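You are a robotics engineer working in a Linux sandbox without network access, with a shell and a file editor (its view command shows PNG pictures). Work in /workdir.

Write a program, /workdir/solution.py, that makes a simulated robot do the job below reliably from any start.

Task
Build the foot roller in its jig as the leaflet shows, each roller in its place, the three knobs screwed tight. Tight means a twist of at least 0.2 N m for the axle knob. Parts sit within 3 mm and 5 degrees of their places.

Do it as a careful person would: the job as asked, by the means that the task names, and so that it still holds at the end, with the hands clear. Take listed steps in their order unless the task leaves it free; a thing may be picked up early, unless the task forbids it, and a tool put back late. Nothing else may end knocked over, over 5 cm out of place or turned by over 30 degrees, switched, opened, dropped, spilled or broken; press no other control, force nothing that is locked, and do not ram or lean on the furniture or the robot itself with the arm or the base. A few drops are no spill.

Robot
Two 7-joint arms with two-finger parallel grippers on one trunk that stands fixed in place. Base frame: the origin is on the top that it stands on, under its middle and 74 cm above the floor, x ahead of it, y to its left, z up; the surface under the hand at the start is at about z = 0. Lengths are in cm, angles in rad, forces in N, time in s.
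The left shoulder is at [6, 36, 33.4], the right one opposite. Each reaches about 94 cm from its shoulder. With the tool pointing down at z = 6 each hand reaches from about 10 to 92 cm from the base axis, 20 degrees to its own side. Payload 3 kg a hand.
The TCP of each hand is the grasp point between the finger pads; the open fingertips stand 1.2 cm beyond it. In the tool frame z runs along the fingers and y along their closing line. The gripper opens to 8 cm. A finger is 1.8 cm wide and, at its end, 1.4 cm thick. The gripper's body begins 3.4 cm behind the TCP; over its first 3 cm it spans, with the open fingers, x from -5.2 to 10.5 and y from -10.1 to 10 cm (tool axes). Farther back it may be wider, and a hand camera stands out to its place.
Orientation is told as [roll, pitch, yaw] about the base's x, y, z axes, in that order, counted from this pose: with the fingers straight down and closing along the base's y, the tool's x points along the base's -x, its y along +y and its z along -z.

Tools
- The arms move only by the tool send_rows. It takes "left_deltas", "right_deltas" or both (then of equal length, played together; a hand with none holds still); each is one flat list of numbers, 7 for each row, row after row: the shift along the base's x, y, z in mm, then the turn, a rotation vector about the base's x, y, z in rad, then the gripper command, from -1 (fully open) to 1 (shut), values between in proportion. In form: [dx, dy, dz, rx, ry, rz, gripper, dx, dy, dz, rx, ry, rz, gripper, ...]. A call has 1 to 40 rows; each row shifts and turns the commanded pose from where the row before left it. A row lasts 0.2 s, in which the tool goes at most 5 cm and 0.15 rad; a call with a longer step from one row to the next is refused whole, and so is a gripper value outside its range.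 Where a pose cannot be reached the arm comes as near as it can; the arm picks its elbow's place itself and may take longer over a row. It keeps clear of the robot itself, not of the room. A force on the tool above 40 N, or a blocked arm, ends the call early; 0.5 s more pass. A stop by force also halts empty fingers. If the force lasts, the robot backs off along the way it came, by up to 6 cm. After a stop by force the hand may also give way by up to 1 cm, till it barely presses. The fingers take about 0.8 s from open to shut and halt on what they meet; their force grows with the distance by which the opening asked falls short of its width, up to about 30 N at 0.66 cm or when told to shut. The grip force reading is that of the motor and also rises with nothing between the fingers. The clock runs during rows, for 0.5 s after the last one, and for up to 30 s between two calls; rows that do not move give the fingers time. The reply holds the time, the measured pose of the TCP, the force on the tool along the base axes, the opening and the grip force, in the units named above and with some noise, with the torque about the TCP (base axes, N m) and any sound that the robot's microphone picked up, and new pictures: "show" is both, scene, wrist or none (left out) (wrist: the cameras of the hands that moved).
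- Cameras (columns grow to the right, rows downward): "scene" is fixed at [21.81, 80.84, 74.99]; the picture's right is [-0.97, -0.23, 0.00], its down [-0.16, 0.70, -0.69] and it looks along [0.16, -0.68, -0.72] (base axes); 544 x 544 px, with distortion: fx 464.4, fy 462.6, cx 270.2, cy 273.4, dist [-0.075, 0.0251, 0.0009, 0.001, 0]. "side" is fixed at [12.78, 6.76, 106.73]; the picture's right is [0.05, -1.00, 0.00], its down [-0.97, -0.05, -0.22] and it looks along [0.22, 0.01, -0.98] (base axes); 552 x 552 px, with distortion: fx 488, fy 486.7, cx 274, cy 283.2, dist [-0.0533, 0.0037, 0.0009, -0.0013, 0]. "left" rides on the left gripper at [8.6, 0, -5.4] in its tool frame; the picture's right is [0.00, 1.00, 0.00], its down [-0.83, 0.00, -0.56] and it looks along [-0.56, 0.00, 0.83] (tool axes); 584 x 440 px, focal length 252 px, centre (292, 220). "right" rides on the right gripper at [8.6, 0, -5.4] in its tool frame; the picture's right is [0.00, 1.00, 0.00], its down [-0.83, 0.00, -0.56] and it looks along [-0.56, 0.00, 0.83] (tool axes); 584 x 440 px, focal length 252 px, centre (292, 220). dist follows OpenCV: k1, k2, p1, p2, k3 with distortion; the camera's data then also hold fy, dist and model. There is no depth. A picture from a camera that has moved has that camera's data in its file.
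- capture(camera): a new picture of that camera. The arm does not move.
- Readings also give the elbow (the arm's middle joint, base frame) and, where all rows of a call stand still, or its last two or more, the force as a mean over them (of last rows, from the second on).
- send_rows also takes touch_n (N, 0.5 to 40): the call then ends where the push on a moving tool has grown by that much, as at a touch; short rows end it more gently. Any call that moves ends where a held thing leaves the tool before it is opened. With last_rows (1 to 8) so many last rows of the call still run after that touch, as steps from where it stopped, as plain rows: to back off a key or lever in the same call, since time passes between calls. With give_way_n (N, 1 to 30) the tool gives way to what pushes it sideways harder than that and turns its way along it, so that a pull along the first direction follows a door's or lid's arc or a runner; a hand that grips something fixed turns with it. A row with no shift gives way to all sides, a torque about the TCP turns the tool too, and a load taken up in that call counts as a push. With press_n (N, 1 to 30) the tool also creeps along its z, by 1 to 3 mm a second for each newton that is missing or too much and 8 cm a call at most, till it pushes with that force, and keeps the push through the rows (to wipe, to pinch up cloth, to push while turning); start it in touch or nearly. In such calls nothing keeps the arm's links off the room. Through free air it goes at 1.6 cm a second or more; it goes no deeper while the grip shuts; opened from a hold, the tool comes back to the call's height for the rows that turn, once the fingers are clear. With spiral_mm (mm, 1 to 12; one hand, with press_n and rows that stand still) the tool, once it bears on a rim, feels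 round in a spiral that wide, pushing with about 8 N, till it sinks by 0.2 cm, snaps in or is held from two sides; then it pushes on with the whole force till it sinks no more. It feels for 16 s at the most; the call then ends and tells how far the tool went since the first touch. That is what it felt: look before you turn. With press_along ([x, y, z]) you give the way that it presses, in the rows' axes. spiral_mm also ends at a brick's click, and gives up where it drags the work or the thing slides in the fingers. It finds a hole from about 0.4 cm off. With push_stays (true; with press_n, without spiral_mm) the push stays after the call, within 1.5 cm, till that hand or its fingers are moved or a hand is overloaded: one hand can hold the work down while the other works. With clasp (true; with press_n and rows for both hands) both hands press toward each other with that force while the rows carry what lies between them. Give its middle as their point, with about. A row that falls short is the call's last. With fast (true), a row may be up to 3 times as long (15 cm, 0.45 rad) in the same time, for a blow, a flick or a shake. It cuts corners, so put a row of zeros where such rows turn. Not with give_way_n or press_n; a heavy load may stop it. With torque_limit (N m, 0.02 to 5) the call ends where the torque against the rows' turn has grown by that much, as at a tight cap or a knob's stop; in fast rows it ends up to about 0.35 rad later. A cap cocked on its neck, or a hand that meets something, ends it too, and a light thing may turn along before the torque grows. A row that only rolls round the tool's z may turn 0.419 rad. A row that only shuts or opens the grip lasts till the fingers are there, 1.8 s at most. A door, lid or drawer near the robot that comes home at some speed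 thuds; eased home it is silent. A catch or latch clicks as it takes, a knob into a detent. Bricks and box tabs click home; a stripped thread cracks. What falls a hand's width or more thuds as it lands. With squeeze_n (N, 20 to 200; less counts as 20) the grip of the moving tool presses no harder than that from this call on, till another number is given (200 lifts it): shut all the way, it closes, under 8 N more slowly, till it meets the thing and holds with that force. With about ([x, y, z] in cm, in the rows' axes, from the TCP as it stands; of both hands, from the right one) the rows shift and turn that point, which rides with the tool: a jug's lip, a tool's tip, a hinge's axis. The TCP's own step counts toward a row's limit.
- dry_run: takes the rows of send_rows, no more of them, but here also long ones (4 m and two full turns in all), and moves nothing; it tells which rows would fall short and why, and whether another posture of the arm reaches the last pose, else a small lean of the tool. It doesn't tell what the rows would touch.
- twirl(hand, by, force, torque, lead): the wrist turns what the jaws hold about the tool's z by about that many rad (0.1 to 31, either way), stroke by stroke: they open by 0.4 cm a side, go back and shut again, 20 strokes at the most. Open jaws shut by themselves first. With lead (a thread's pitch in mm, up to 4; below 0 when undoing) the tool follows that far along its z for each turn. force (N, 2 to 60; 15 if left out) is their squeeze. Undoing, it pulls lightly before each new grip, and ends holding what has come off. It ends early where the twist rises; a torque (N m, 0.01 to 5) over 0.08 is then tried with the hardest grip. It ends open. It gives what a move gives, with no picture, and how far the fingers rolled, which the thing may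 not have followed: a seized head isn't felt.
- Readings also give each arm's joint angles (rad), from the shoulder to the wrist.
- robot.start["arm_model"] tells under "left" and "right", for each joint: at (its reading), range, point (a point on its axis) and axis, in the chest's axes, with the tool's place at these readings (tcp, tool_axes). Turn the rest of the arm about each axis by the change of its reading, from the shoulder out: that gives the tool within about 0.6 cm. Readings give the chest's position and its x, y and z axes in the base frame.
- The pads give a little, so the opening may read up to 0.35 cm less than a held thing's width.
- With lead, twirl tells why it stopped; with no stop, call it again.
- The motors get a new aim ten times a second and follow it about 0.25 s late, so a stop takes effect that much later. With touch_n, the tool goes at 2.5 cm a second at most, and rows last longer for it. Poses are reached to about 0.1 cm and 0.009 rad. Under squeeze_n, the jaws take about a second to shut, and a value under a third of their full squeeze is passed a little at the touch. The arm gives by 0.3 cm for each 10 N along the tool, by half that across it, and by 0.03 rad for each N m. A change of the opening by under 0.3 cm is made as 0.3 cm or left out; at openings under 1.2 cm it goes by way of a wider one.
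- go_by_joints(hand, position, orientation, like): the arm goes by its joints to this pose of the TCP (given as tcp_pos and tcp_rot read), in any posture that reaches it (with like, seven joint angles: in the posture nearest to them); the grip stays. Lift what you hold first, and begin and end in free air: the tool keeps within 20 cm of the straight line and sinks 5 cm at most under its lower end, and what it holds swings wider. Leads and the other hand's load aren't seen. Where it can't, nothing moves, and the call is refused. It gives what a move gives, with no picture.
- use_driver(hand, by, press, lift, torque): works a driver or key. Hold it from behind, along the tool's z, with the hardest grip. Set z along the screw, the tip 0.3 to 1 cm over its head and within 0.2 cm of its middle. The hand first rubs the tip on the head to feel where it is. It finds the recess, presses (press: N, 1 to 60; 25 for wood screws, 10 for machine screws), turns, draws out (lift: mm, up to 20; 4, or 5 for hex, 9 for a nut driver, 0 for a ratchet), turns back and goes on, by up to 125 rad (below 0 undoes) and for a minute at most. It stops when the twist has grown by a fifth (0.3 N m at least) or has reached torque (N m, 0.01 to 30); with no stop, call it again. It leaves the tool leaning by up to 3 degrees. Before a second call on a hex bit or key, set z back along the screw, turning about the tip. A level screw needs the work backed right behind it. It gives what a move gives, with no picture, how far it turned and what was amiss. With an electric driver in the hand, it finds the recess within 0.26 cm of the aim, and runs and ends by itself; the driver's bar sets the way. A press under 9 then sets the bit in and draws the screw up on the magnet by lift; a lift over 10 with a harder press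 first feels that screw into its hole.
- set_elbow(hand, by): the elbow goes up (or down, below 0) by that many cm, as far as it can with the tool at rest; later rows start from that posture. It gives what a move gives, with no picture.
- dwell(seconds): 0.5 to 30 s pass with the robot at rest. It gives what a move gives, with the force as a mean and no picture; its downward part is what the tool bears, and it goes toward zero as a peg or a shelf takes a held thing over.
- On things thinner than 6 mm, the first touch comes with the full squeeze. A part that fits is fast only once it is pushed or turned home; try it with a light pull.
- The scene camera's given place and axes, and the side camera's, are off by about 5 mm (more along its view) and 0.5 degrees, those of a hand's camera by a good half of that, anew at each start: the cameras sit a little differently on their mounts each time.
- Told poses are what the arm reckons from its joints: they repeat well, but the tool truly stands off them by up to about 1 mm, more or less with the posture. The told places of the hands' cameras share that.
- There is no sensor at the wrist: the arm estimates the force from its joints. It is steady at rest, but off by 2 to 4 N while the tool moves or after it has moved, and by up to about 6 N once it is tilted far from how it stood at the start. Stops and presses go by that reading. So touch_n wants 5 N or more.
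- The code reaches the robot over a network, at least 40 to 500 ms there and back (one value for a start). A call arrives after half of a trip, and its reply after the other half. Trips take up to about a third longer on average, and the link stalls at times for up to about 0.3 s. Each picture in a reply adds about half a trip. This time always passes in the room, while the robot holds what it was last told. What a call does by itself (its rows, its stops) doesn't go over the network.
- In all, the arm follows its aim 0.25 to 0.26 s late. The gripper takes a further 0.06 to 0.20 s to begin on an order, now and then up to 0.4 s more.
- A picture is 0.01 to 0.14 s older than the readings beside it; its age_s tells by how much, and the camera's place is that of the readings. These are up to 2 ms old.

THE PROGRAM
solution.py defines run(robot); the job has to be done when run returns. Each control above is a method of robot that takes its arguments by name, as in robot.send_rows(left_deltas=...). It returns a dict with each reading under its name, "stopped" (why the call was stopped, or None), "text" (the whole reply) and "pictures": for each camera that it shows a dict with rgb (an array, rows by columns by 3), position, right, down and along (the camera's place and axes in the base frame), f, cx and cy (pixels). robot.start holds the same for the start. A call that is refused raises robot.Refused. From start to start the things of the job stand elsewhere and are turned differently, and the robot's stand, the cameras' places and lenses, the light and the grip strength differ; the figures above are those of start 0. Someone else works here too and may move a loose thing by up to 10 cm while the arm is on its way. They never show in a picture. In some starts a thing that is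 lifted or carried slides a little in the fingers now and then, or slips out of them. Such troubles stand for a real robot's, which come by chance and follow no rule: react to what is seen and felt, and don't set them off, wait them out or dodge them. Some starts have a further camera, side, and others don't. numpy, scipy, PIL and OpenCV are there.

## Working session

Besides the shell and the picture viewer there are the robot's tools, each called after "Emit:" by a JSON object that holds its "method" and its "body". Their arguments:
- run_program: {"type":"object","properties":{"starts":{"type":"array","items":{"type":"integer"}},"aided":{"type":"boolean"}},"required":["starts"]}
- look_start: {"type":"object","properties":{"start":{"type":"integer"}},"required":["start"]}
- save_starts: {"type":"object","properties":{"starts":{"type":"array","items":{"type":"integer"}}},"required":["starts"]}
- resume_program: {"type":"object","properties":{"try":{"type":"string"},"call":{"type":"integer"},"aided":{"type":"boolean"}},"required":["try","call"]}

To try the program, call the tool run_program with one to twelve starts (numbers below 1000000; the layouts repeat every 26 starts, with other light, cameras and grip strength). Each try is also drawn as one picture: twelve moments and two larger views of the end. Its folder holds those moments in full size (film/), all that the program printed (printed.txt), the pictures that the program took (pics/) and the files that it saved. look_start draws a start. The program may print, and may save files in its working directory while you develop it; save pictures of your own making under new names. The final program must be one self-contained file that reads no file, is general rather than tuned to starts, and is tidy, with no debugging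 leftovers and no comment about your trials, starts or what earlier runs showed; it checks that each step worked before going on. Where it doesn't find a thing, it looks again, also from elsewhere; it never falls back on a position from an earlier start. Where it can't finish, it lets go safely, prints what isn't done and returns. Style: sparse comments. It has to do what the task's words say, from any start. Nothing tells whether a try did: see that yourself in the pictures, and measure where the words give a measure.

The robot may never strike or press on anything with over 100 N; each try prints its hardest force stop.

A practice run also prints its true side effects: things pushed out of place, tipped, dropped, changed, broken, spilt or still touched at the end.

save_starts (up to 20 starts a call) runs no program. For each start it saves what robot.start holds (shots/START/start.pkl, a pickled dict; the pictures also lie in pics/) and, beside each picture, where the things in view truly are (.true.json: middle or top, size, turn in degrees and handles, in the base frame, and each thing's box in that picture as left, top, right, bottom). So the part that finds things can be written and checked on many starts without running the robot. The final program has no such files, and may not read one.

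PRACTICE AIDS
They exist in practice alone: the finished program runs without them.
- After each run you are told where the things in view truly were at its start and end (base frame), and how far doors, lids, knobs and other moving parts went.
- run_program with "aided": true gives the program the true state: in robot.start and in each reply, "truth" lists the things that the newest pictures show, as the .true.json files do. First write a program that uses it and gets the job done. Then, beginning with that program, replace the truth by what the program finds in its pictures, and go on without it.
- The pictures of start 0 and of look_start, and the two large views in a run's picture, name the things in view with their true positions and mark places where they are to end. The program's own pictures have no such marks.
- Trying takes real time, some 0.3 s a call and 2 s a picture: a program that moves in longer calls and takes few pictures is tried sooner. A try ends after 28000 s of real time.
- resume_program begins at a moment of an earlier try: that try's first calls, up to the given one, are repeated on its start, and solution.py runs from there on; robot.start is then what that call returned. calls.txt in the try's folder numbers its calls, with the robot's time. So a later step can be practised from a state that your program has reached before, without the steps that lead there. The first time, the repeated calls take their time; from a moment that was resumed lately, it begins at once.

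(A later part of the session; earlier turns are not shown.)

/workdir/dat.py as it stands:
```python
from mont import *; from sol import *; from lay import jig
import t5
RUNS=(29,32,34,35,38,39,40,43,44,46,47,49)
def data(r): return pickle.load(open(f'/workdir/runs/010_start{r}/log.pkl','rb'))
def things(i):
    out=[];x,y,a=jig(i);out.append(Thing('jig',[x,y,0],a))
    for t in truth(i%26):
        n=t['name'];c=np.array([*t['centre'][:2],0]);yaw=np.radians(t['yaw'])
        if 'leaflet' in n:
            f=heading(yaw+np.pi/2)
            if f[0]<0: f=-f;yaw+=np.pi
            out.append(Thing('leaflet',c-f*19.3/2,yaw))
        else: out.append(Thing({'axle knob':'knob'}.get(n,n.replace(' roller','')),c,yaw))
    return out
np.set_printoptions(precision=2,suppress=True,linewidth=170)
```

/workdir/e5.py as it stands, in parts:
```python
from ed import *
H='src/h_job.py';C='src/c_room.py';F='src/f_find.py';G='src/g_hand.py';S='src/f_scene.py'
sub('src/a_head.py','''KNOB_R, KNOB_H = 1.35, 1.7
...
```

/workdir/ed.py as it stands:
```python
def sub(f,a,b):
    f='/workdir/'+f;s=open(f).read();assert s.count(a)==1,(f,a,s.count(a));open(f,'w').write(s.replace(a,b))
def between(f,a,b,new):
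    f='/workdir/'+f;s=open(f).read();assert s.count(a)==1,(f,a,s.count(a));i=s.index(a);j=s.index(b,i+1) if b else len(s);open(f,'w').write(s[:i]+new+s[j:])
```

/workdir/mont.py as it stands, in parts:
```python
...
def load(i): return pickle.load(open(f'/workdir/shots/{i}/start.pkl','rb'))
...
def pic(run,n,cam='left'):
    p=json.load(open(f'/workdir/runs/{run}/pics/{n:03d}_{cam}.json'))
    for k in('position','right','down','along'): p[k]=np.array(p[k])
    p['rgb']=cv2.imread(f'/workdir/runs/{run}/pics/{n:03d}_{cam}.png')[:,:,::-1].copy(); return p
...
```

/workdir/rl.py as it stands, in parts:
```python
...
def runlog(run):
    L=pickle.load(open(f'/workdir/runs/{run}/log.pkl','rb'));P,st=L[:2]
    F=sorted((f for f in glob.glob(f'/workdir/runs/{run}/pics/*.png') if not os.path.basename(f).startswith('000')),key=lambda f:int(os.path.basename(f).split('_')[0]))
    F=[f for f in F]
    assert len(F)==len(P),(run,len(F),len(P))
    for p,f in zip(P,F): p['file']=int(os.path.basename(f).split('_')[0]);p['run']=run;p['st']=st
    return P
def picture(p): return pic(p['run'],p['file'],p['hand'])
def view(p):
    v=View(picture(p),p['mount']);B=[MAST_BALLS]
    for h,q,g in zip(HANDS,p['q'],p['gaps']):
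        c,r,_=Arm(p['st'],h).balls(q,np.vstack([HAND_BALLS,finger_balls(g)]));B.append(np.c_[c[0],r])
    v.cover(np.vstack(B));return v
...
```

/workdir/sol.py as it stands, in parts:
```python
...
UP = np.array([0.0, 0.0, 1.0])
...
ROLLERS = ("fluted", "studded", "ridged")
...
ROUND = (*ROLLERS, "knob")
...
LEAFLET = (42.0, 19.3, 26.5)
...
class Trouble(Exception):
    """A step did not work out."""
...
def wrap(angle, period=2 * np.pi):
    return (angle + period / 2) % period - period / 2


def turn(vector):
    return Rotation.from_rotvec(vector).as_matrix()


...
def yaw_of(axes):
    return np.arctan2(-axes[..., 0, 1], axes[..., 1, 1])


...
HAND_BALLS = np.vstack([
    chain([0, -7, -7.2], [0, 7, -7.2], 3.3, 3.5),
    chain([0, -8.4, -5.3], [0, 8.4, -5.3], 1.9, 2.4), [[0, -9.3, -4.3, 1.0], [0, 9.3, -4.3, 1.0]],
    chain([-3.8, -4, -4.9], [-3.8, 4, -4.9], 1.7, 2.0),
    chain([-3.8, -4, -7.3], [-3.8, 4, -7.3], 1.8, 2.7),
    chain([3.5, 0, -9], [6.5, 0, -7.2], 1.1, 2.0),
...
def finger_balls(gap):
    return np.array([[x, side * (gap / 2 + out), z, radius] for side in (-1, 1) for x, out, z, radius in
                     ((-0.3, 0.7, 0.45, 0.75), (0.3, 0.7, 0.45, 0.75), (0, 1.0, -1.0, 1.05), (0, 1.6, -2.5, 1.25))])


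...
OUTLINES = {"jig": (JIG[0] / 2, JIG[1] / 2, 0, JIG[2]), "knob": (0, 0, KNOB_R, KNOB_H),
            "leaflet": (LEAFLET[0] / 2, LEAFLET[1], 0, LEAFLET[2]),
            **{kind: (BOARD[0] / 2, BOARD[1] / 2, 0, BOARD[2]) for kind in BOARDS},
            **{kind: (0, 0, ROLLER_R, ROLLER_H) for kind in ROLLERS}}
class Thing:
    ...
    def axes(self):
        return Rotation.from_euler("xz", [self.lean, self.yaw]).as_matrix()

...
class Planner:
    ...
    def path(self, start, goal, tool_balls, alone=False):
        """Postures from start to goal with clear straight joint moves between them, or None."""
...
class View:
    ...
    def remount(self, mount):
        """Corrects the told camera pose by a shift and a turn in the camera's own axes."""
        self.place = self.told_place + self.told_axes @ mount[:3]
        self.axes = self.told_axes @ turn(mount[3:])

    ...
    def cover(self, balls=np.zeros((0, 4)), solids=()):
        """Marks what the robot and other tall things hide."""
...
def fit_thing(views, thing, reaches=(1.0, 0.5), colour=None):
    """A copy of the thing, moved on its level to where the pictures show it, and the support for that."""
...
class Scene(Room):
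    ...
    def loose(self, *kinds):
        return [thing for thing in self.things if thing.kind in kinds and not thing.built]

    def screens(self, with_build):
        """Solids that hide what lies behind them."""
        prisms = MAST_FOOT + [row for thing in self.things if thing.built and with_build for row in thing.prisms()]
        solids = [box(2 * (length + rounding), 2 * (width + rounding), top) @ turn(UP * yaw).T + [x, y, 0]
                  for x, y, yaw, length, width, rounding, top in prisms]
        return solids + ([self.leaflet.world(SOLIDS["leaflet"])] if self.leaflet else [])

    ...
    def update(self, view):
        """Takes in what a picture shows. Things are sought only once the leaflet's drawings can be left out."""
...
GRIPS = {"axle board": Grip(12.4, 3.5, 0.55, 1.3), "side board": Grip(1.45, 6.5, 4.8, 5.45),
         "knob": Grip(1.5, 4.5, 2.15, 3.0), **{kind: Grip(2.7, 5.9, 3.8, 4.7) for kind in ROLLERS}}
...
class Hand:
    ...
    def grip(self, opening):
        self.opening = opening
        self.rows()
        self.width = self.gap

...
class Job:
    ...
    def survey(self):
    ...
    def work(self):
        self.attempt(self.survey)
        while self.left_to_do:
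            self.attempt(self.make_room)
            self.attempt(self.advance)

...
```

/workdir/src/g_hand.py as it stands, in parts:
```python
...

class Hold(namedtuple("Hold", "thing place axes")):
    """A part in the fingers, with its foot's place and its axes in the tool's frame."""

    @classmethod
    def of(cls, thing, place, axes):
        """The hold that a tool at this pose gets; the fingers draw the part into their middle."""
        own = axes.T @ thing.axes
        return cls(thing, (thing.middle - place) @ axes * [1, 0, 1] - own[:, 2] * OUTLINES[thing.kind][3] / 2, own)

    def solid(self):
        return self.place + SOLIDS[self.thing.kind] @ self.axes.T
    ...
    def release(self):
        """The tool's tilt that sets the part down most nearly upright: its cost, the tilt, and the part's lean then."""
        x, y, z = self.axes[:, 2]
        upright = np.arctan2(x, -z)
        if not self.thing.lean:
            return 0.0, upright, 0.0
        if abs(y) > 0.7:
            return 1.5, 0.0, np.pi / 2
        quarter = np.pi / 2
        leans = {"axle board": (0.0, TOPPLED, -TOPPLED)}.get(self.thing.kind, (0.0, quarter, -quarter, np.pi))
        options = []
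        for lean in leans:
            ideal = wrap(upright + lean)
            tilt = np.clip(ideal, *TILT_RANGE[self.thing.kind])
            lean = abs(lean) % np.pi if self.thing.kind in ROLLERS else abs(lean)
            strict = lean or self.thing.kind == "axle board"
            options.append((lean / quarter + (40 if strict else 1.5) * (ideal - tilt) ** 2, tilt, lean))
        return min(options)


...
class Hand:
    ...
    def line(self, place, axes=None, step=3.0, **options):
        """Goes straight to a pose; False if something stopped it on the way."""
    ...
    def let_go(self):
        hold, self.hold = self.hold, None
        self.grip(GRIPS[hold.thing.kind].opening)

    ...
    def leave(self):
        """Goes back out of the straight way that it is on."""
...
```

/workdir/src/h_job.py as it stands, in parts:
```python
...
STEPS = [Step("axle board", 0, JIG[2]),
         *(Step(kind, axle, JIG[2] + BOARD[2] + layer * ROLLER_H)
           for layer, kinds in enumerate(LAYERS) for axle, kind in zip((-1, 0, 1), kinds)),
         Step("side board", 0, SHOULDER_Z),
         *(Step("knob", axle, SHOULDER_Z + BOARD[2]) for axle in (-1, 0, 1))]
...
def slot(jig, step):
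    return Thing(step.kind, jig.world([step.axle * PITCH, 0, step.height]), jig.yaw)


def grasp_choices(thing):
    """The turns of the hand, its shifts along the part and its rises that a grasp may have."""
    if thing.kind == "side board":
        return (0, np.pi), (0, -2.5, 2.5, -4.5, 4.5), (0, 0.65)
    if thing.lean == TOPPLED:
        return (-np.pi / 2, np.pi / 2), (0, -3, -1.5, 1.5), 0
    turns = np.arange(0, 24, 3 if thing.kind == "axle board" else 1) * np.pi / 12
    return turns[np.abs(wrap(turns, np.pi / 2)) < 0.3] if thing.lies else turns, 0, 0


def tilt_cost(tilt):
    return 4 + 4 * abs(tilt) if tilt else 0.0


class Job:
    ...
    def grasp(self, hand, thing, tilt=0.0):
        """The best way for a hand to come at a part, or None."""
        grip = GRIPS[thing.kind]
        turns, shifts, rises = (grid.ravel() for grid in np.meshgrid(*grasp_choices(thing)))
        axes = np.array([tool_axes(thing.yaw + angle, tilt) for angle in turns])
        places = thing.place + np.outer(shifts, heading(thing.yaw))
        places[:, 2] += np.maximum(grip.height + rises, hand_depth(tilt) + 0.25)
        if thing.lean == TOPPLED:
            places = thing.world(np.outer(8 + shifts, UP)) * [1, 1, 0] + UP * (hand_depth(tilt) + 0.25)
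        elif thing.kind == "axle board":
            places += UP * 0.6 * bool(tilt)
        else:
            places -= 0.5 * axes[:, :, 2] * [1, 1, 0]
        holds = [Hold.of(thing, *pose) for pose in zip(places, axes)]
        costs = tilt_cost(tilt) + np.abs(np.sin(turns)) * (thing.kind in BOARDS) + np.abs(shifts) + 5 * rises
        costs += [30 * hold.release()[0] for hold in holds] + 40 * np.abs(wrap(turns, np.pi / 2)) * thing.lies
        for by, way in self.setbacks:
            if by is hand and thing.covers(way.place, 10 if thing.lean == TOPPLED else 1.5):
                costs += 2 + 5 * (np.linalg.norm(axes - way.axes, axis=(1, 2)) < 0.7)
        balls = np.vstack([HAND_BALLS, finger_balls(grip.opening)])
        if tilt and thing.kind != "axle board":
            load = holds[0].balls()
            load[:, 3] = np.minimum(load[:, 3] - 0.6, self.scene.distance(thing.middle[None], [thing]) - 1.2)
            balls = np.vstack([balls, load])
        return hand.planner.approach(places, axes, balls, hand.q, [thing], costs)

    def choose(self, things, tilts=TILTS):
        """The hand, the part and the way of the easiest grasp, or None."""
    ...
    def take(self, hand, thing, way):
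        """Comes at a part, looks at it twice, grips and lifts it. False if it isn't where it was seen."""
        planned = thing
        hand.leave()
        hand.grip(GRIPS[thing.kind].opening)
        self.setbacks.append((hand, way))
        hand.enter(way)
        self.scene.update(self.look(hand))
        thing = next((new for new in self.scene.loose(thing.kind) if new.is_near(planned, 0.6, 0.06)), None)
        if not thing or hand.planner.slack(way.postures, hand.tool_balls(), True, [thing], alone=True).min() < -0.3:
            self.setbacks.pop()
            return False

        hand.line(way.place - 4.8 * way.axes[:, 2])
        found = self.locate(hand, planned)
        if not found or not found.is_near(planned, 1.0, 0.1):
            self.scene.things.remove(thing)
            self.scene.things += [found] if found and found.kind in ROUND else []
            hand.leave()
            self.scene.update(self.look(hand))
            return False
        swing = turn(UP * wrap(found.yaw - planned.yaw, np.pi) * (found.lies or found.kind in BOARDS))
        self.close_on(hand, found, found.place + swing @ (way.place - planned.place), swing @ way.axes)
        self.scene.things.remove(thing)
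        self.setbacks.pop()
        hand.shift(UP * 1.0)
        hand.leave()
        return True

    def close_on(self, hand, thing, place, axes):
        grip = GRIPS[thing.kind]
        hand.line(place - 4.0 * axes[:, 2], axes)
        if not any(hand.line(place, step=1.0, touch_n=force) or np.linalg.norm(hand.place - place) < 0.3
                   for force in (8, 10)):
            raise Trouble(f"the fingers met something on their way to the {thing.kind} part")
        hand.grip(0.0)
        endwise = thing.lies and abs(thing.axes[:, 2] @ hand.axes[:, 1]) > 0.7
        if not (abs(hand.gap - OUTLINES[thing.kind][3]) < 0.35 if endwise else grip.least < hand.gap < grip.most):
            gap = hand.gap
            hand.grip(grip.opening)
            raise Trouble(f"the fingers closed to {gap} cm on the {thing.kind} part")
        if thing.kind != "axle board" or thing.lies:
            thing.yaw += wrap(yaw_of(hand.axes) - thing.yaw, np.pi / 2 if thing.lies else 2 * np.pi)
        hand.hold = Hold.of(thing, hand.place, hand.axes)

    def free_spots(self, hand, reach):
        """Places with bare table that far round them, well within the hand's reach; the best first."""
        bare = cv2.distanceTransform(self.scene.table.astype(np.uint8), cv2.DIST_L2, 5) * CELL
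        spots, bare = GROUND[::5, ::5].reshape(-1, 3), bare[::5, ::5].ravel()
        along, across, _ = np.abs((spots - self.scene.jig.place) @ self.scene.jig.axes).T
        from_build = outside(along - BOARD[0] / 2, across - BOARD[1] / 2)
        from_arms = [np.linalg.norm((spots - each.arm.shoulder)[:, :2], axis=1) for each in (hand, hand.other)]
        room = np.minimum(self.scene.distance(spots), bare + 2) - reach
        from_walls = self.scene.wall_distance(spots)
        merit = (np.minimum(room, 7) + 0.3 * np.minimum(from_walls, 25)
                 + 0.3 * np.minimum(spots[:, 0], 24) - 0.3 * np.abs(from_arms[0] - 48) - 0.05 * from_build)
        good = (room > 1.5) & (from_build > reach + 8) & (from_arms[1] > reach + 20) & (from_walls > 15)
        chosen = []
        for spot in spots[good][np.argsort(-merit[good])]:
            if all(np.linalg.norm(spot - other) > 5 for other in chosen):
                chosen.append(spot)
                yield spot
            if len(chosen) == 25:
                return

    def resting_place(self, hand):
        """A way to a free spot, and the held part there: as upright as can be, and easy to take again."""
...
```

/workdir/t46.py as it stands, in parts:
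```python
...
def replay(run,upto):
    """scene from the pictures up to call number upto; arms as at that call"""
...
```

```bash
cd /workdir && cat rl.py; cat > t60.py <<'E'
from t46 import *
run='033_start72'
P=runlog(run)
J=replay(run,319);S=J.scene
print([(t.kind,t.place[:2],round(t.lean,2),round(t.yaw,2)) for t in S.things],S.leaflet.place,S.leaflet.yaw)
for p in P:
    if p['n']>189 and p['truth']:
        t=[t for t in p['truth'] if 'studded' in t['name'] and abs(t['centre'][0]-44)<2]
        if t and p['n']<330: print(p['n'],p['tag'],p['hand'],p['place'],t[0])
E
python3 t60.py
```

```text
from mont import *; from sol import *
np.set_printoptions(precision=2,suppress=True,linewidth=200)
def runlog(run):
    L=pickle.load(open(f'/workdir/runs/{run}/log.pkl','rb'));P,st=L[:2]
    F=sorted((f for f in glob.glob(f'/workdir/runs/{run}/pics/*.png') if not os.path.basename(f).startswith('000')),key=lambda f:int(os.path.basename(f).split('_')[0]))
    F=[f for f in F]
    assert len(F)==len(P),(run,len(F),len(P))
    for p,f in zip(P,F): p['file']=int(os.path.basename(f).split('_')[0]);p['run']=run;p['st']=st
    return P
def picture(p): return pic(p['run'],p['file'],p['hand'])
def view(p):
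    v=View(picture(p),p['mount']);B=[MAST_BALLS]
    for h,q,g in zip(HANDS,p['q'],p['gaps']):
        c,r,_=Arm(p['st'],h).balls(q,np.vstack([HAND_BALLS,finger_balls(g)]));B.append(np.c_[c[0],r])
    v.cover(np.vstack(B));return v
def true_held(p):
    c=p['place']+p['axes']@(p['hold'][1]+p['hold'][2][:,2]*(7.53 if p['hold'][0]=='axle board' else OUTLINES[p['hold'][0]][3]/2))
    t=min(p['truth'],key=lambda t:np.linalg.norm(np.array(t['centre'])-c));return (np.array(t['centre'])-c)@p['axes'],t
[('jig', array([37.36, 15.43]), 0.0, np.float64(1.57)), ('side board', array([46.85, 43.86]), 0.0, np.float64(2.2)), ('studded', array([44.01,  4.09]), 1.57, np.float64(2.29)), ('fluted', array([ 30.51, -12.06]), 0.0, np.float64(0.0)), ('knob', array([22.57, 15.64]), 0.0, np.float64(-0.0)), ('knob', array([17.52, 14.28]), 0.0, np.float64(0.0)), ('knob', array([ 52.45, -24.5 ]), 1.57, np.float64(5.76))] [48.73  5.8   0.  ] -1.5689282570288199
197 recover left [33.35  1.68 36.97] {'name': 'studded roller', 'centre': [44.0, 4.1, 2.1], 'size': [4.4, 4.4, 3.6], 'yaw': -47.0, 'tilt': 90, 'foot_top_z': [-0.6, 4.9]}
199 recover left [33.37  1.55 36.98] {'name': 'studded roller', 'centre': [44.0, 4.1, 2.1], 'size': [4.4, 4.4, 3.6], 'yaw': -47.0, 'tilt': 90, 'foot_top_z': [-0.6, 4.9]}
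201 recover left [26.53 10.13 36.97] {'name': 'studded roller', 'centre': [44.0, 4.1, 2.1], 'size': [4.4, 4.4, 3.6], 'yaw': -47.0, 'tilt': 90, 'foot_top_z': [-0.6, 4.9]}
203 recover left [33.23 17.35 37.01] {'name': 'studded roller', 'centre': [44.0, 4.1, 2.1], 'size': [4.4, 4.4, 3.6], 'yaw': -47.0, 'tilt': 90, 'foot_top_z': [-0.6, 4.9]}
208 take left [ 40.56 -25.32  20.65] {'name': 'studded roller', 'centre': [44.0, 4.1, 2.1], 'size': [4.4, 4.4, 3.6], 'yaw': -47.0, 'tilt': 90, 'foot_top_z': [-0.6, 4.9]}
210 take left [ 40.61 -25.32   7.51] {'name': 'studded roller', 'centre': [44.0, 4.1, 2.1], 'size': [4.4, 4.4, 3.6], 'yaw': -47.0, 'tilt': 90, 'foot_top_z': [-0.6, 4.9]}
223 view_from left [33.59 10.26 26.01] {'name': 'studded roller', 'centre': [44.0, 4.1, 2.1], 'size': [4.4, 4.4, 3.6], 'yaw': -47.0, 'tilt': 90, 'foot_top_z': [-0.6, 4.9]}
227 take left [22.04 -6.85 20.69] {'name': 'studded roller', 'centre': [44.0, 4.1, 2.1], 'size': [4.4, 4.4, 3.6], 'yaw': -47.0, 'tilt': 90, 'foot_top_z': [-0.6, 4.9]}
229 take left [22.09 -6.78  7.49] {'name': 'studded roller', 'centre': [44.0, 4.1, 2.1], 'size': [4.4, 4.4, 3.6], 'yaw': -47.0, 'tilt': 90, 'foot_top_z': [-0.6, 4.9]}
243 view_from left [33.53 15.94 25.94] {'name': 'studded roller', 'centre': [44.0, 4.1, 2.1], 'size': [4.4, 4.4, 3.6], 'yaw': -47.0, 'tilt': 90, 'foot_top_z': [-0.6, 4.9]}
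247 take left [ 12.79 -18.95  20.74] {'name': 'studded roller', 'centre': [44.0, 4.1, 2.1], 'size': [4.4, 4.4, 3.6], 'yaw': -47.0, 'tilt': 90, 'foot_top_z': [-0.6, 4.9]}
249 take left [ 12.81 -18.92   7.48] {'name': 'studded roller', 'centre': [44.0, 4.1, 2.1], 'size': [4.4, 4.4, 3.6], 'yaw': -47.0, 'tilt': 90, 'foot_top_z': [-0.6, 4.9]}
263 view_from left [33.54 21.68 25.98] {'name': 'studded roller', 'centre': [44.0, 4.1, 2.1], 'size': [4.4, 4.4, 3.6], 'yaw': -47.0, 'tilt': 90, 'foot_top_z': [-0.6, 4.9]}
267 take right [42.36 -5.14 20.73] {'name': 'studded roller', 'centre': [44.0, 4.1, 2.1], 'size': [4.4, 4.4, 3.6], 'yaw': -47.0, 'tilt': 90, 'foot_top_z': [-0.6, 4.9]}
269 take right [42.47 -5.21  7.47] {'name': 'studded roller', 'centre': [44.0, 4.1, 2.1], 'size': [4.4, 4.4, 3.6], 'yaw': -47.0, 'tilt': 90, 'foot_top_z': [-0.6, 4.9]}
283 view_from right [41.55 10.21 25.99] {'name': 'studded roller', 'centre': [44.0, 4.1, 2.1], 'size': [4.4, 4.4, 3.6], 'yaw': -47.0, 'tilt': 90, 'foot_top_z': [-0.6, 4.9]}
285 fit right [52.29 -4.4  47.99] {'name': 'studded roller', 'centre': [44.0, 4.1, 2.1], 'size': [4.4, 4.4, 3.6], 'yaw': -47.0, 'tilt': 90, 'foot_top_z': [-0.6, 4.9]}
287 fit left [26.51 10.08 36.97] {'name': 'studded roller', 'centre': [44.0, 4.1, 2.1], 'size': [4.4, 4.4, 3.6], 'yaw': -47.0, 'tilt': 90, 'foot_top_z': [-0.6, 4.9]}
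289 fit right [ 62.   -36.03  47.97] {'name': 'studded roller', 'centre': [44.0, 4.1, 2.1], 'size': [4.4, 4.4, 3.6], 'yaw': -47.0, 'tilt': 90, 'foot_top_z': [-0.6, 4.9]}
291 fit left [ 8.36  3.04 37.  ] {'name': 'studded roller', 'centre': [44.0, 4.1, 2.1], 'size': [4.4, 4.4, 3.6], 'yaw': -47.0, 'tilt': 90, 'foot_top_z': [-0.6, 4.9]}
293 fit left [39.01 36.02 37.  ] {'name': 'studded roller', 'centre': [44.0, 4.1, 2.1], 'size': [4.4, 4.4, 3.6], 'yaw': -47.0, 'tilt': 90, 'foot_top_z': [-0.6, 4.9]}
295 fit left [17.91 66.76 36.96] {'name': 'studded roller', 'centre': [44.0, 4.1, 2.1], 'size': [4.4, 4.4, 3.6], 'yaw': -47.0, 'tilt': 90, 'foot_top_z': [-0.6, 4.9]}
298 fit right [ 49.97 -36.04  48.01] {'name': 'studded roller', 'centre': [44.0, 4.1, 2.1], 'size': [4.4, 4.4, 3.6], 'yaw': -47.0, 'tilt': 90, 'foot_top_z': [-0.6, 4.9]}
301 fit left [17.97  5.25 37.05] {'name': 'studded roller', 'centre': [44.0, 4.1, 2.1], 'size': [4.4, 4.4, 3.6], 'yaw': -47.0, 'tilt': 90, 'foot_top_z': [-0.6, 4.9]}
303 fit left [17.96  5.19 47.99] {'name': 'studded roller', 'centre': [44.0, 4.1, 2.1], 'size': [4.4, 4.4, 3.6], 'yaw': -47.0, 'tilt': 90, 'foot_top_z': [-0.6, 4.9]}
308 fit right [ 62.   -35.99  36.99] {'name': 'studded roller', 'centre': [44.0, 4.1, 2.1], 'size': [4.4, 4.4, 3.6], 'yaw': -47.0, 'tilt': 90, 'foot_top_z': [-0.6, 4.9]}
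311 fit left [ 8.32  3.06 47.92] {'name': 'studded roller', 'centre': [44.0, 4.1, 2.1], 'size': [4.4, 4.4, 3.6], 'yaw': -47.0, 'tilt': 90, 'foot_top_z': [-0.6, 4.9]}
313 fit left [26.52 10.14 47.99] {'name': 'studded roller', 'centre': [44.0, 4.1, 2.1], 'size': [4.4, 4.4, 3.6], 'yaw': -47.0, 'tilt': 90, 'foot_top_z': [-0.6, 4.9]}
316 fit left [42.3  60.84 37.01] {'name': 'studded roller', 'centre': [44.0, 4.1, 2.1], 'size': [4.4, 4.4, 3.6], 'yaw': -47.0, 'tilt': 90, 'foot_top_z': [-0.6, 4.9]}
319 fit left [ 8.36  3.07 47.95] {'name': 'studded roller', 'centre': [44.0, 4.1, 2.1], 'size': [4.4, 4.4, 3.6], 'yaw': -47.0, 'tilt': 90, 'foot_top_z': [-0.6, 4.9]}
321 fit left [ 8.33  3.07 47.95] {'name': 'studded roller', 'centre': [44.0, 4.1, 2.1], 'size': [4.4, 4.4, 3.6], 'yaw': -47.0, 'tilt': 90, 'foot_top_z': [-0.6, 4.9]}
323 fit left [33.26 17.34 36.98] {'name': 'studded roller', 'centre': [44.0, 4.1, 2.1], 'size': [4.4, 4.4, 3.6], 'yaw': -47.0, 'tilt': 90, 'foot_top_z': [-0.6, 4.9]}
325 fit right [ 49.94 -35.99  47.92] {'name': 'studded roller', 'centre': [44.0, 4.1, 2.1], 'size': [4.4, 4.4, 3.6], 'yaw': -47.0, 'tilt': 90, 'foot_top_z': [-0.6, 4.9]}
327 fit left [33.27 17.36 47.99] {'name': 'studded roller', 'centre': [44.0, 4.1, 2.1], 'size': [4.4, 4.4, 3.6], 'yaw': -47.0, 'tilt': 90, 'foot_top_z': [-0.6, 4.9]}
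329 fit left [ 8.32  3.11 36.94] {'name': 'studded roller', 'centre': [44.0, 4.1, 2.1], 'size': [4.4, 4.4, 3.6], 'yaw': -47.0, 'tilt': 90, 'foot_top_z': [-0.6, 4.9]}
```

```bash
cd /workdir && cp -r src src_033 && cat t8.py | head -30; time python3 t41.py; cp v/mc.pkl v/mc_before.pkl
```

```text
from dat import *
import time
from multiprocessing import Pool
class R:
    class Refused(Exception): pass
def world(i):
    r=R();r.start=load(i);J=Job(r);T=things(i);S=J.scene
    S.jig=T[0];T[0].built=True
    for t in T:
        if t.kind=='leaflet': S.leaflet=t
        else: S.things.append(t)
    f=heading(S.jig.yaw-np.pi/2)
    if f[0]<0:f=-f
    rr=np.array([f[1],-f[0],0]);S.walls=np.array([[*f[:2],f@S.jig.place+41],[*rr[:2],rr@S.jig.place+69]])
    for h in J.hands: h.jig=S.jig
    return J
def one(i):
    t0=time.time();J=world(i);S=J.scene;out=[]
    ab=S.loose('axle board')[0]
    for t in [ab]+S.loose('side board',*ROUND):
        c=J.choose([t])
        if not c or c[2].cost>9: out.append(f'{t.kind}{t.place[:2].round()}:'+(f'{c[0].name[0]} {c[2].cost:.1f} t{np.arccos(np.clip(-c[2].axes[2,2],-1,1)):.2f} h{c[2].hover[2]:.0f}' if c else 'NONE'))
        if t is ab:
            S.things.remove(ab)
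            for s in STEPS: b=slot(S.jig,s);b.built=True;S.things.append(b)
    return f'{i} {time.time()-t0:.0f}s '+'; '.join(out)
if __name__=='__main__': print('\n'.join(Pool(2).map(one,range(26))))
650 24
real	5m4.086s
user	9m30.558s
sys	0m0.174s
```

```bash
cd /workdir && cat > e1.py <<'E'
from ed import *
sub('src/h_job.py','''    turns = np.arange(0, 24, 3 if thing.kind == "axle board" else 1) * np.pi / 12
    return turns[np.abs(wrap(turns, np.pi / 2)) < 0.3] if thing.lies else turns, 0, 0
''','''    return np.arange(0, 24, 3 if thing.kind == "axle board" else 1) * np.pi / 12, 0, 0


def opening_for(thing):
    """A roller that lies may have to be taken across its corners."""
    return GRIPS[thing.kind].opening + 0.9 * (thing.lies and thing.kind in ROLLERS)
''')
sub('src/h_job.py','''        balls = np.vstack([HAND_BALLS, finger_balls(grip.opening)])''','''        balls = np.vstack([HAND_BALLS, finger_balls(opening_for(thing))])''')
E
cat ed.py; python3 e1.py; sh mk.sh; time python3 t41.py; python3 - <<'E'
import pickle,numpy as np
np.set_printoptions(precision=1,suppress=True)
A=pickle.load(open('/workdir/v/mc_before.pkl','rb'));B=pickle.load(open('/workdir/v/mc.pkl','rb'))
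for a,b in zip(A,B):
    if a[5] is None or b[5] is None: print(a[0],a[1],round(a[2],1),a[3][:2],'rel jig',(a[3]-a[4])[:2],'leaf',a[8][:2],'before',a[5],'after',b[5] and round(b[5],1),b[6] and round(b[6],2))
E
```

```text
def sub(f,a,b):
    f='/workdir/'+f;s=open(f).read();assert s.count(a)==1,(f,a,s.count(a));open(f,'w').write(s.replace(a,b))
def between(f,a,b,new):
    f='/workdir/'+f;s=open(f).read();assert s.count(a)==1,(f,a,s.count(a));i=s.index(a);j=s.index(b,i+1) if b else len(s);open(f,'w').write(s[:i]+new+s[j:])
650 23
0 fluted 1.6 [ 0. 22.] rel jig [-37.5   6. ] leaf [ -1.  -56.1] before None after None None
2 knob 0.0 [64.8 -4.9] rel jig [26.8 -9.4] leaf [22.2  8.9] before None after None None
2 knob 0.0 [44.7 -0.6] rel jig [ 6.7 -5.1] leaf [ 17.9 -11.2] before None after None None
4 knob 1.6 [45.2 20.6] rel jig [6.5 5. ] leaf [ -5.9 -11.2] before None after None None
5 knob 3.1 [53.3  1.4] rel jig [15.5 -4.2] leaf [ 2.7 -0.9] before None after None None
6 fluted 1.6 [ 62.5 -13.2] rel jig [ 24.5 -14. ] leaf [23.3 12. ] before None after None None
7 knob 1.6 [51.2 29.3] rel jig [13.2 10.8] leaf [-8.9 -2.3] before None after None None
7 fluted 1.6 [50.  19.9] rel jig [12.   1.4] leaf [ 0.4 -3.9] before None after 39.1 0.0
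8 knob 3.1 [43.5  2.8] rel jig [ 6.  15.3] leaf [-10.4  -2.3] before None after None None
8 knob 0.0 [41.5 -5.1] rel jig [4.  7.4] leaf [-6.2 -9.3] before None after None None
8 fluted 0.0 [47.1 44.1] rel jig [ 9.6 56.6] leaf [-37.1  29.4] before None after None None
8 knob 0.0 [59.  34.8] rel jig [21.5 47.3] leaf [-22.1  31.3] before None after None None
8 fluted 1.6 [42.8 39. ] rel jig [ 5.3 51.5] leaf [-36.5  22.8] before None after None None
11 knob 0.0 [ 4.5 -3.6] rel jig [-33.  -15.6] leaf [ 14.3 -53.3] before None after None None
16 knob 3.1 [44.8  7.4] rel jig [7.5 3.4] leaf [ 2.1 -3.4] before None after None None
16 fluted 1.6 [ 4.9 -6.6] rel jig [-32.4 -10.6] leaf [ 16.7 -43.1] before None after None None
20 fluted 0.0 [46.5 24.6] rel jig [8.7 8.1] leaf [-18.6  -2.3] before None after None None
20 fluted 0.0 [46.3 19.3] rel jig [8.5 2.8] leaf [-13.3  -2.4] before None after None None
20 fluted 0.0 [46.7  7.8] rel jig [ 8.9 -8.7] leaf [-1.8 -2. ] before None after None None
21 fluted 0.0 [0.4 8. ] rel jig [-32.1  12.4] leaf [-17.  -51.9] before None after None None
21 fluted 1.6 [63.3 14.2] rel jig [30.8 18.6] leaf [-23.2  10.9] before None after None None
22 knob 1.6 [3.4 5. ] rel jig [-33.4  10.3] leaf [-17.5 -52.7] before None after None None
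23 knob 3.1 [ 49.7 -31.8] rel jig [12.4 -9.3] leaf [ 2.1 -3.7] before None after None None
23 knob 3.1 [ 30.5 -28.1] rel jig [-6.8 -5.6] leaf [  1.1 -23.2] before None after None None
real	6m41.677s
user	12m27.775s
sys	0m0.160s
```

```bash
cd /workdir && cat > e2.py <<'E'
from ed import *
between('src/h_job.py','def opening_for(thing):','def tilt_cost','')
sub('src/g_hand.py','''

class Hold(namedtuple''','''

def opening_for(thing):
    """A roller that lies may have to be taken across its corners."""
    return GRIPS[thing.kind].opening + 0.9 * (thing.lies and thing.kind in ROLLERS)


class Hold(namedtuple''')
sub('src/g_hand.py','''        if abs(y) > 0.7:
            return 1.5, 0.0, np.pi / 2
        quarter = np.pi / 2
''','''        quarter = np.pi / 2
        if abs(y) > 0.4:
            # Held by its corners or its ends, it can only be laid down again.
            return 1.5, wrap(upright + quarter, np.pi) if abs(y) < 0.95 else 0.0, quarter
''')
sub('src/g_hand.py','self.grip(GRIPS[hold.thing.kind].opening)','self.grip(opening_for(hold.thing))')
sub('src/h_job.py','''        hand.leave()
        hand.grip(GRIPS[thing.kind].opening)
''','''        hand.leave()
        hand.grip(opening_for(thing))
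''')
between('src/h_job.py','    def close_on(','    def free_spots','''    def close_on(self, hand, thing, place, axes):
        hand.line(place - 4.0 * axes[:, 2], axes)
        if not any(hand.line(place, step=1.0, touch_n=force) or np.linalg.norm(hand.place - place) < 0.3
                   for force in (8, 10)):
            raise Trouble(f"the fingers met something on their way to the {thing.kind} part")
        hand.grip(0.0)
        *_, least, most = GRIPS[thing.kind]
        if thing.lies and thing.kind in ROUND:
            least, most = OUTLINES[thing.kind][3] - 0.35, 1.25 * most
        if not least < hand.gap < most:
            gap = hand.gap
            hand.grip(opening_for(thing))
            raise Trouble(f"the fingers closed to {gap} cm on the {thing.kind} part")
        swing = wrap(yaw_of(hand.axes) - thing.yaw, np.pi / 2 if thing.lies else 2 * np.pi)
        if abs(swing) < 0.4 if thing.lies else thing.kind != "axle board":
            thing.yaw += swing
        hand.hold = Hold.of(thing, hand.place, hand.axes)

''')
E
python3 e2.py; sh mk.sh; ls dev*.py; grep -n "grip = GRIPS\|grip\.\(height\|opening\)" src/h_job.py; cat > t61.py <<'E'
from t46 import *
import time
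J=replay('033_start72',283);S=J.scene
S.jig.place=np.array([37.53,15.95,0])
for s in STEPS[:8]: b=slot(S.jig,s);b.built=True;S.things.append(b)
t0=time.time();c=J.choose(S.loose('studded'));print(time.time()-t0)
h,t,w=c;print(h.name,t.place,t.yaw,w.cost,yaw_of(w.axes),np.arccos(-w.axes[2,2]),w.place,w.hover)
h.hold=Hold.of(t,w.place,w.axes);print(h.hold.axes,h.hold.release())
h.q=w.postures[-1];h.place,h.axes=w.hover,w.axes;S.things.remove(t)
w2,t2=J.resting_place(h);print(w2.place,w2.axes,t2.place,t2.lean,t2.yaw)
E
python3 t61.py
```

```text
dev.py
dev_plain.py
166:        grip = GRIPS[thing.kind]
170:        places[:, 2] += np.maximum(grip.height + rises, hand_depth(tilt) + 0.25)
0.5779798030853271
right [44.01  4.09  0.  ] 2.287985734410229 48.8479872548614 2.287985734410229 0.0 [44.01  4.09  2.7 ] [44.01  4.09 20.7 ]
[[-1.  0.  0.]
 [ 0.  0. -1.]
 [-0. -1. -0.]] (1.5, 0.0, 1.5707963267948966)
[24.    6.    3.66] [[ 0.87 -0.5   0.  ]
 [-0.5  -0.87  0.  ]
 [ 0.    0.   -1.  ]] [24.  6.  0.] 1.5707963267948966 2.6179938779914944
```

```bash
cd /workdir && mkdir -p old && cat src_033/*.py > old/sol.py && cat > t62.py <<'E'
import sys
if len(sys.argv)>1: sys.path.insert(0,'/workdir/old')
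import sol;print(sol.__file__)
from t46 import *
run='033_start72';P=runlog(run)
J=replay(run,189);S=J.scene
S.jig.place=np.array([37.53,15.95,0]);S.jig.yaw=np.radians(89.95)
V=[view(p) for p in P if p['tag']=='survey']
for v,p in zip(V,P): v.remount([q for q in P if q['hand']==p['hand']][-1]['mount'])
print(S.leaflet.place,S.leaflet.yaw);S.leaflet=fit_thing(V,S.leaflet,(1.5,0.8))[0];print(S.leaflet.place,S.leaflet.yaw)
for s in STEPS[:4]: b=slot(S.jig,s);b.built=True;S.things.append(b)
add={223:4,243:5,263:6,283:7}
for p in P:
    if p['n'] in add: b=slot(S.jig,STEPS[add[p['n']]]);b.built=True;S.things.append(b)
    if 189<p['n']<330 and p['tag'] in('recover','fit','take'):
        v=view(p);v.cover(solids=S.screens(True));S.update(v)
        L=[t for t in S.loose('studded') if abs(t.place[0]-44)<3]
        c=L and J.choose(L)
        print(p['n'],p['tag'],[(t.place[:2],round(t.lean,1),round(t.yaw,2)) for t in L],c and (c[0].name,round(c[2].cost,1)))
E
python3 t62.py old
```

```text
/workdir/old/sol.py
[48.73  5.8   0.  ] -1.5689282570288199
[49.05  6.22  0.  ] -1.569447535297361
197 recover [(array([44.05,  4.04]), 1.6, np.float64(2.24))] ('left', np.float64(39.2))
199 recover [(array([44.05,  4.09]), 1.6, np.float64(2.28))] ('left', np.float64(39.4))
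201 recover [(array([44.05,  4.09]), 1.6, np.float64(2.28))] ('left', np.float64(39.4))
203 recover [(array([44.07,  4.13]), 1.6, np.float64(2.27))] ('left', np.float64(39.4))
208 take [(array([44.07,  4.13]), 1.6, np.float64(2.27))] ('left', np.float64(39.4))
210 take [(array([44.07,  4.13]), 1.6, np.float64(2.27))] ('left', np.float64(39.4))
227 take [(array([44.07,  4.13]), 1.6, np.float64(2.27))] ('right', np.float64(48.4))
229 take [(array([44.07,  4.13]), 1.6, np.float64(2.27))] ('right', np.float64(48.4))
247 take [(array([44.07,  4.13]), 1.6, np.float64(2.27))] ('right', np.float64(48.4))
249 take [(array([44.07,  4.13]), 1.6, np.float64(2.27))] ('right', np.float64(48.4))
267 take [(array([44.  ,  4.02]), 1.6, np.float64(2.31))] ('right', np.float64(47.6))
269 take [(array([44.  ,  4.02]), 1.6, np.float64(2.31))] ('right', np.float64(47.6))
285 fit [(array([44.  ,  4.02]), 1.6, np.float64(2.31))] ('right', np.float64(47.6))
287 fit [(array([44.  ,  4.02]), 1.6, np.float64(2.31))] ('right', np.float64(47.6))
289 fit [(array([44.  ,  4.02]), 1.6, np.float64(2.31))] ('right', np.float64(47.6))
291 fit [(array([44.  ,  4.02]), 1.6, np.float64(2.31))] ('right', np.float64(47.6))
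293 fit [(array([44.  ,  4.02]), 1.6, np.float64(2.31))] ('right', np.float64(47.6))
295 fit [(array([44.  ,  4.02]), 1.6, np.float64(2.31))] ('right', np.float64(47.6))
298 fit [(array([44.  ,  4.02]), 1.6, np.float64(2.31))] ('right', np.float64(47.6))
301 fit [(array([44.  ,  4.02]), 1.6, np.float64(2.31))] ('right', np.float64(47.6))
303 fit [(array([44.  ,  4.02]), 1.6, np.float64(2.31))] ('right', np.float64(47.6))
308 fit [(array([44.  ,  4.02]), 1.6, np.float64(2.31))] ('right', np.float64(47.6))
311 fit [(array([44.  ,  4.02]), 1.6, np.float64(2.31))] ('right', np.float64(47.6))
313 fit [(array([44.  ,  4.02]), 1.6, np.float64(2.31))] ('right', np.float64(47.6))
316 fit [(array([44.  ,  4.02]), 1.6, np.float64(2.31))] ('right', np.float64(47.6))
319 fit [(array([44.  ,  4.02]), 1.6, np.float64(2.31))] ('right', np.float64(47.6))
321 fit [(array([44.  ,  4.02]), 1.6, np.float64(2.31))] ('right', np.float64(47.6))
323 fit [(array([44.  ,  4.02]), 1.6, np.float64(2.31))] ('right', np.float64(47.6))
325 fit [(array([44.  ,  4.02]), 1.6, np.float64(2.31))] ('right', np.float64(47.6))
327 fit [(array([44.  ,  4.02]), 1.6, np.float64(2.31))] ('right', np.float64(47.6))
329 fit [(array([44.  ,  4.02]), 1.6, np.float64(2.31))] ('right', np.float64(47.6))
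```

```bash
cd /workdir && cat mont.py | head -20; cat > rp.py <<'E'
"""exact replay of a recorded run: J=exact(run,upto) gives the Job at the moment call upto+1 is asked"""
import sys
if 'old' in sys.argv: sys.path.insert(0,'/workdir/old')
import sol
from rl import *
class Done(BaseException): pass
class Fake:
    class Refused(Exception): pass
    def __init__(s,run,upto):
        s.P={p['n']:p for p in runlog(run)};s.C={c[0]:c for c in pickle.load(open(f'/workdir/runs/{run}/calls.pkl','rb'))};s.n=0;s.upto=upto
        s.start=dict(next(iter(s.P.values()))['st']);s.start['pictures']={}
        for cam in ('scene','side','left','right'):
            try: s.start['pictures'][cam]=pic(run,0,cam)
            except Exception: pass
    def __getattr__(s,name):
        def call(**k):
            s.n+=1
            if s.n>s.upto: raise Done()
            if s.n not in s.C: raise s.Refused('')
            c=s.C[s.n]
            if c[1]!=name: print('DIVERGED at',s.n,name,c[1]);raise Done()
            for a,b in k.items():
                if isinstance(b,list) and (len(b)!=len(c[3].get(a,[])) or np.abs(np.array(b)-c[3][a]).max()>0.05): print('differs at',s.n,name,a)
            r=dict(c[4])
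            if name=='capture': r['pictures']={k['camera']:picture(s.P[s.n])}
            return r
        return call
def exact(run,upto):
    J=Job(Fake(run,upto))
    try: J.work()
    except Done: pass
    return J
E
cat > t63.py <<'E'
from rp import *
J=exact('033_start72',286);S=J.scene
print([(t.kind,t.place,round(t.lean,2),round(t.yaw,2),t.built) for t in S.things],S.leaflet.place,S.leaflet.yaw)
print(J.choose(S.loose('studded')))
J.robot=None
for h in J.hands: h.robot=None
pickle.dump(J,open('v/j72.pkl','wb'))
E
python3 t63.py old
```

```text
import sys,pickle,numpy as np,cv2
def load(i): return pickle.load(open(f'/workdir/shots/{i}/start.pkl','rb'))
def mont(ims,cols):
    h=max(i.shape[0] for i in ims); w=max(i.shape[1] for i in ims)
    rows=(len(ims)+cols-1)//cols
    o=np.zeros((rows*h,cols*w,3),np.uint8)
    for k,i in enumerate(ims):
        o[k//cols*h:k//cols*h+i.shape[0],k%cols*w:k%cols*w+i.shape[1]]=i
    return o
def save(n,im): cv2.imwrite(n,im[:,:,::-1])
import json
def truth(i):
    s=load(i);T={}
    for c in s['pictures']:
        for t in json.load(open(f'/workdir/shots/{i}/pics/000_{c}.true.json'))['things']:
            T[(t['name'],tuple(t['centre']))]=t
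    return list(T.values())
def project(p,P):
    P=np.asarray(P,float)
    d=P-np.asarray(p['position'])
Trying again: the fluted part slipped out of the fingers.
Trying again: the studded part slipped out of the fingers.
[('jig', array([37.53, 15.95,  0.  ]), 0.0, np.float64(1.57), True), ('axle board', array([37.53, 15.95,  0.8 ]), 0.0, np.float64(1.57), True), ('fluted', array([37.52, 10.22,  2.4 ]), 0.0, np.float64(1.57), True), ('studded', array([37.56, 16.  ,  2.4 ]), 0.0, np.float64(1.57), True), ('fluted', array([37.54, 21.73,  2.4 ]), 0.0, np.float64(1.57), True), ('studded', array([37.57, 10.27,  6.  ]), 0.0, np.float64(1.57), True), ('ridged', array([37.56, 16.  ,  6.  ]), 0.0, np.float64(1.57), True), ('studded', array([37.54, 21.73,  6.  ]), 0.0, np.float64(1.57), True), ('fluted', array([37.52, 10.22,  9.6 ]), 0.0, np.float64(1.57), True), ('side board', array([46.51, 43.71,  0.  ]), 0.0, np.float64(2.2), False), ('fluted', array([ 30.51, -12.06,   0.  ]), 0.0, np.float64(0.0), False), ('studded', array([44.06,  4.19,  0.  ]), 1.57, np.float64(2.34), False), ('knob', array([ 52.13, -24.  ,   0.  ]), 0.0, np.float64(0.0), False), ('knob', array([22.72, 15.17,  0.  ]), 1.57, np.float64(5.84), False), ('knob', array([17.77, 14.49,  0.  ]), 1.57, np.float64(6.45), False)] [47.17  6.36  0.  ] -1.583193945547579
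None
```

```bash
cd /workdir && cat > t64.py <<'E'
from rp import *
import io,contextlib
from multiprocessing import Pool
def one(run):
    F=Fake(run,10**6);J=Job(F);log=[];ft=sol.fit_thing;keep={}
    def spy(views,thing,*a,**k):
        r=ft(views,thing,*a,**k)
        if thing.kind=='leaflet': log.append((thing,*r));keep['v']=views
        return r
    sol.fit_thing=spy
    try:
        with contextlib.redirect_stdout(io.StringIO()): J.survey()
    except BaseException as e: return f'{run} failed {type(e)}'
    finally: sol.fit_thing=ft
    T=[t for p in F.P.values() for t in p['truth'] or () if 'leaflet' in t['name']][0]
    yaw=np.radians(T['yaw']);foot=np.array([*T['centre'][:2],0])-turn(UP*yaw)@[0,LEAFLET[1]/2,0]
    pickle.dump((keep['v'],[l[0] for l in log],foot,yaw,J.scene.table),open(f'v/leaf_{run}.pkl','wb'))
    return f'{run} {T["size"]} '+' | '.join(f"{((t.place-foot)@t.axes)[:2].round(1)} {np.degrees(t.yaw-yaw):.1f} s{s:.2f}" for _,t,s in log)
if __name__=='__main__':
    runs=sorted(os.path.basename(d) for d in glob.glob('runs/033_*')+glob.glob('runs/026_*')+glob.glob('runs/023_*'))
    print('\n'.join(Pool(2).map(one,runs,1)))
E
time python3 t64.py old; df -h /workdir | tail -1
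```

```text
023_start22 [42.0, 19.3, 26.5] [ 0.4 -0.1] -0.1 s0.15 | [-0.3 -0.1] -0.0 s0.06 | [-0.4  0.3] -0.0 s0.05
023_start24 [42.0, 19.3, 26.5] [ 0.9 -0.1] -0.1 s0.08 | [ 0.9 -0.1] -0.1 s0.00 | [-0.1 -2.1] -1.0 s0.02
023_start25 [42.0, 19.3, 26.5] [-0.1  0.4] 0.3 s0.20 | [-0.4 -1.7] -1.1 s0.03 | [ 0.2 -1.7] 1.4 s0.02
023_start26 [42.0, 19.3, 26.5] [-0.7  0.6] 0.1 s0.15 | [-0.1 -1.4] 0.3 s0.03 | [ 0.4 -1.6] -0.0 s0.03
023_start28 [42.0, 19.3, 26.5] [0.  0.4] -0.1 s0.16 | [ 0.7 -1.3] 1.2 s0.04 | [ 0.6 -1.7] 2.3 s0.03
023_start30 [42.0, 19.3, 26.5] [-1.3 -1.8] -4.6 s0.04 | [-2.  -2.5] -5.7 s0.03 | [-1.8 -1.9] -5.7 s0.02
023_start33 [42.0, 19.3, 26.5] [ 1.4 -0.4] -0.3 s0.11 | [-0.2 -2. ] -1.9 s0.04 | [-0.3 -1.9] -1.1 s0.03
023_start36 [42.0, 19.3, 26.5] [ 0.  -0.5] 0.0 s0.23 | [-1.1 -1.2] -3.3 s0.02 | [-1.1 -1.1] -3.9 s0.02
023_start41 [42.0, 19.3, 26.5] [0.3 0.2] 0.3 s0.16 | [-1.1  0.2] 0.3 s0.04 | [-1.6  0.2] 0.3 s0.04
023_start42 [42.0, 19.3, 26.5] [-0.5 -0.5] -0.1 s0.17 | [-0.2 -2.5] -0.3 s0.04 | [-0.4 -2.4] -2.4 s0.04
023_start45 [42.0, 19.3, 26.5] [0.6 0.2] 0.4 s0.14 | [ 0. -2.] 0.2 s0.03 | [-0.  -1.9] 0.9 s0.03
023_start55 [42.0, 19.3, 26.5] [0.5 0.1] 0.1 s0.10 | [ 0.5 -0.6] 1.2 s0.07 | [-0.5  0. ] 0.2 s0.07
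026_start24 [42.0, 19.3, 26.5] [ 0.9 -0.1] -0.1 s0.08 | [ 0.9 -0.1] -0.1 s0.00 | [-0.1 -2.2] -1.0 s0.02
026_start25 [42.0, 19.3, 26.5] [-0.   0.3] 0.2 s0.20 | [-0.2 -2. ] 0.2 s0.03 | [ 0.4 -2. ] 2.6 s0.03
026_start41 [42.0, 19.3, 26.5] [0.3 0.2] 0.3 s0.16 | [ 0.5 -0.5] 0.7 s0.06 | [0.3 0.2] 0.5 s0.06
026_start50 [42.0, 19.3, 26.5] [ 1.3 -0.4] 0.3 s0.08 | [-0.5  0.1] -5.8 s0.03 | [-0.5 -1. ] -2.8 s0.03
026_start53 [42.0, 19.3, 26.5] [-0.2 -0.1] -0.5 s0.26 | [ 0.3 -0.5] 0.2 s0.03 | [-0.  -0.2] -0.0 s0.03
026_start57 [42.0, 19.3, 26.5] [-0.2  0.1] 0.3 s0.18 | [-1.1 -1.6] -5.5 s0.01 | [-1.  -0.8] -4.9 s0.02
026_start60 [42.0, 19.3, 26.5] [-0.2 -0.1] -0.3 s0.20 | [-0.3 -0.2] -0.2 s0.04 | [-0.3  0. ] 0.1 s0.05
026_start63 [42.0, 19.3, 26.5] [-0.1  0.4] -0.2 s0.10 | [-2.6  2.4] -12.6 s0.02 | [-3.8  2.8] -15.9 s0.02
026_start66 [42.0, 19.3, 26.5] [-0.6 -0. ] -0.5 s0.15 | [ 0.2 -1.7] 1.6 s0.03 | [ 0.2 -2.8] 0.4 s0.03
026_start69 [42.0, 19.3, 26.5] [-0.1 -0.3] 0.3 s0.16 | [1.4 0.7] 9.4 s0.02 | [1.4 1.3] 9.9 s0.02
026_start72 [42.0, 19.3, 26.5] [ 0.1 -0. ] 0.2 s0.30 | [-0.  -1.5] -1.2 s0.03 | [-0.3 -1.6] -0.4 s0.03
026_start75 [42.0, 19.3, 26.5] [ 0.1 -0. ] 0.2 s0.06 | [ 0.2 -0. ] 0.2 s0.06 | [ 0.1 -0.2] 0.2 s0.06
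033_start101 [42.0, 19.3, 26.5] [0.  0.5] 0.7 s0.06 | [0.6 0.1] 0.8 s0.08 | [ 0.2 -0.2] 0.6 s0.09
033_start102 [42.0, 19.3, 26.5] [-0.2  0. ] -0.2 s0.16 | [ 0.1 -0.2] -0.2 s0.03 | [ 0.5 -0.2] -0.1 s0.04
033_start103 [42.0, 19.3, 26.5] [-0.5  0.5] 1.0 s0.16 | [-0.1 -2.3] -0.6 s0.03 | [-0.5 -2.5] -1.7 s0.03
033_start104 [42.0, 19.3, 26.5] [ 0.5 -0.4] -0.1 s0.13 | [-0.2 -1.4] -0.1 s0.03 | [-0.1 -0.9] -0.8 s0.03
033_start105 [42.0, 19.3, 26.5] [ 0.6 -0.3] -0.4 s0.17 | [ 0.  -0.4] 0.8 s0.02 | [ 0.9 -0.8] 3.7 s0.02
033_start106 [42.0, 19.3, 26.5] [ 0.2 -0.5] -0.8 s0.17 | [ 1.  -1.4] 3.3 s0.03 | [ 1.3 -1.9] 3.8 s0.03
033_start25 [42.0, 19.3, 26.5] [-0.   0.3] 0.2 s0.19 | [-0.9 -1.3] -4.3 s0.03 | [-0.6 -1.1] -3.5 s0.03
033_start30 [42.0, 19.3, 26.5] [-0.9 -1. ] -1.1 s0.06 | [-2.  -2.1] -4.8 s0.03 | [-2.5 -1.9] -6.3 s0.03
033_start42 [42.0, 19.3, 26.5] [-0.5 -0.5] -0.1 s0.16 | [-0.1 -2.4] 0.0 s0.04 | [-0.4 -2.4] -2.0 s0.04
033_start53 [42.0, 19.3, 26.5] [-0.2 -0.1] -0.6 s0.26 | [-0.7 -0.2] -0.2 s0.03 | [-0.3 -0. ] 0.4 s0.03
033_start69 [42.0, 19.3, 26.5] [-0.2 -0.5] 0.8 s0.16 | [ 0.6 -0.2] 6.0 s0.02 | [1. 1.] 9.0 s0.02
033_start72 [42.0, 19.3, 26.5] [ 0.2 -0. ] 0.1 s0.30 | [ 0.1 -1.6] -0.9 s0.04 | [-0.3 -1.6] -0.7 s0.04
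/dev/vda        252G  7.9G   74G  10% /
real	3m6.596s
user	5m42.155s
sys	0m19.597s
```

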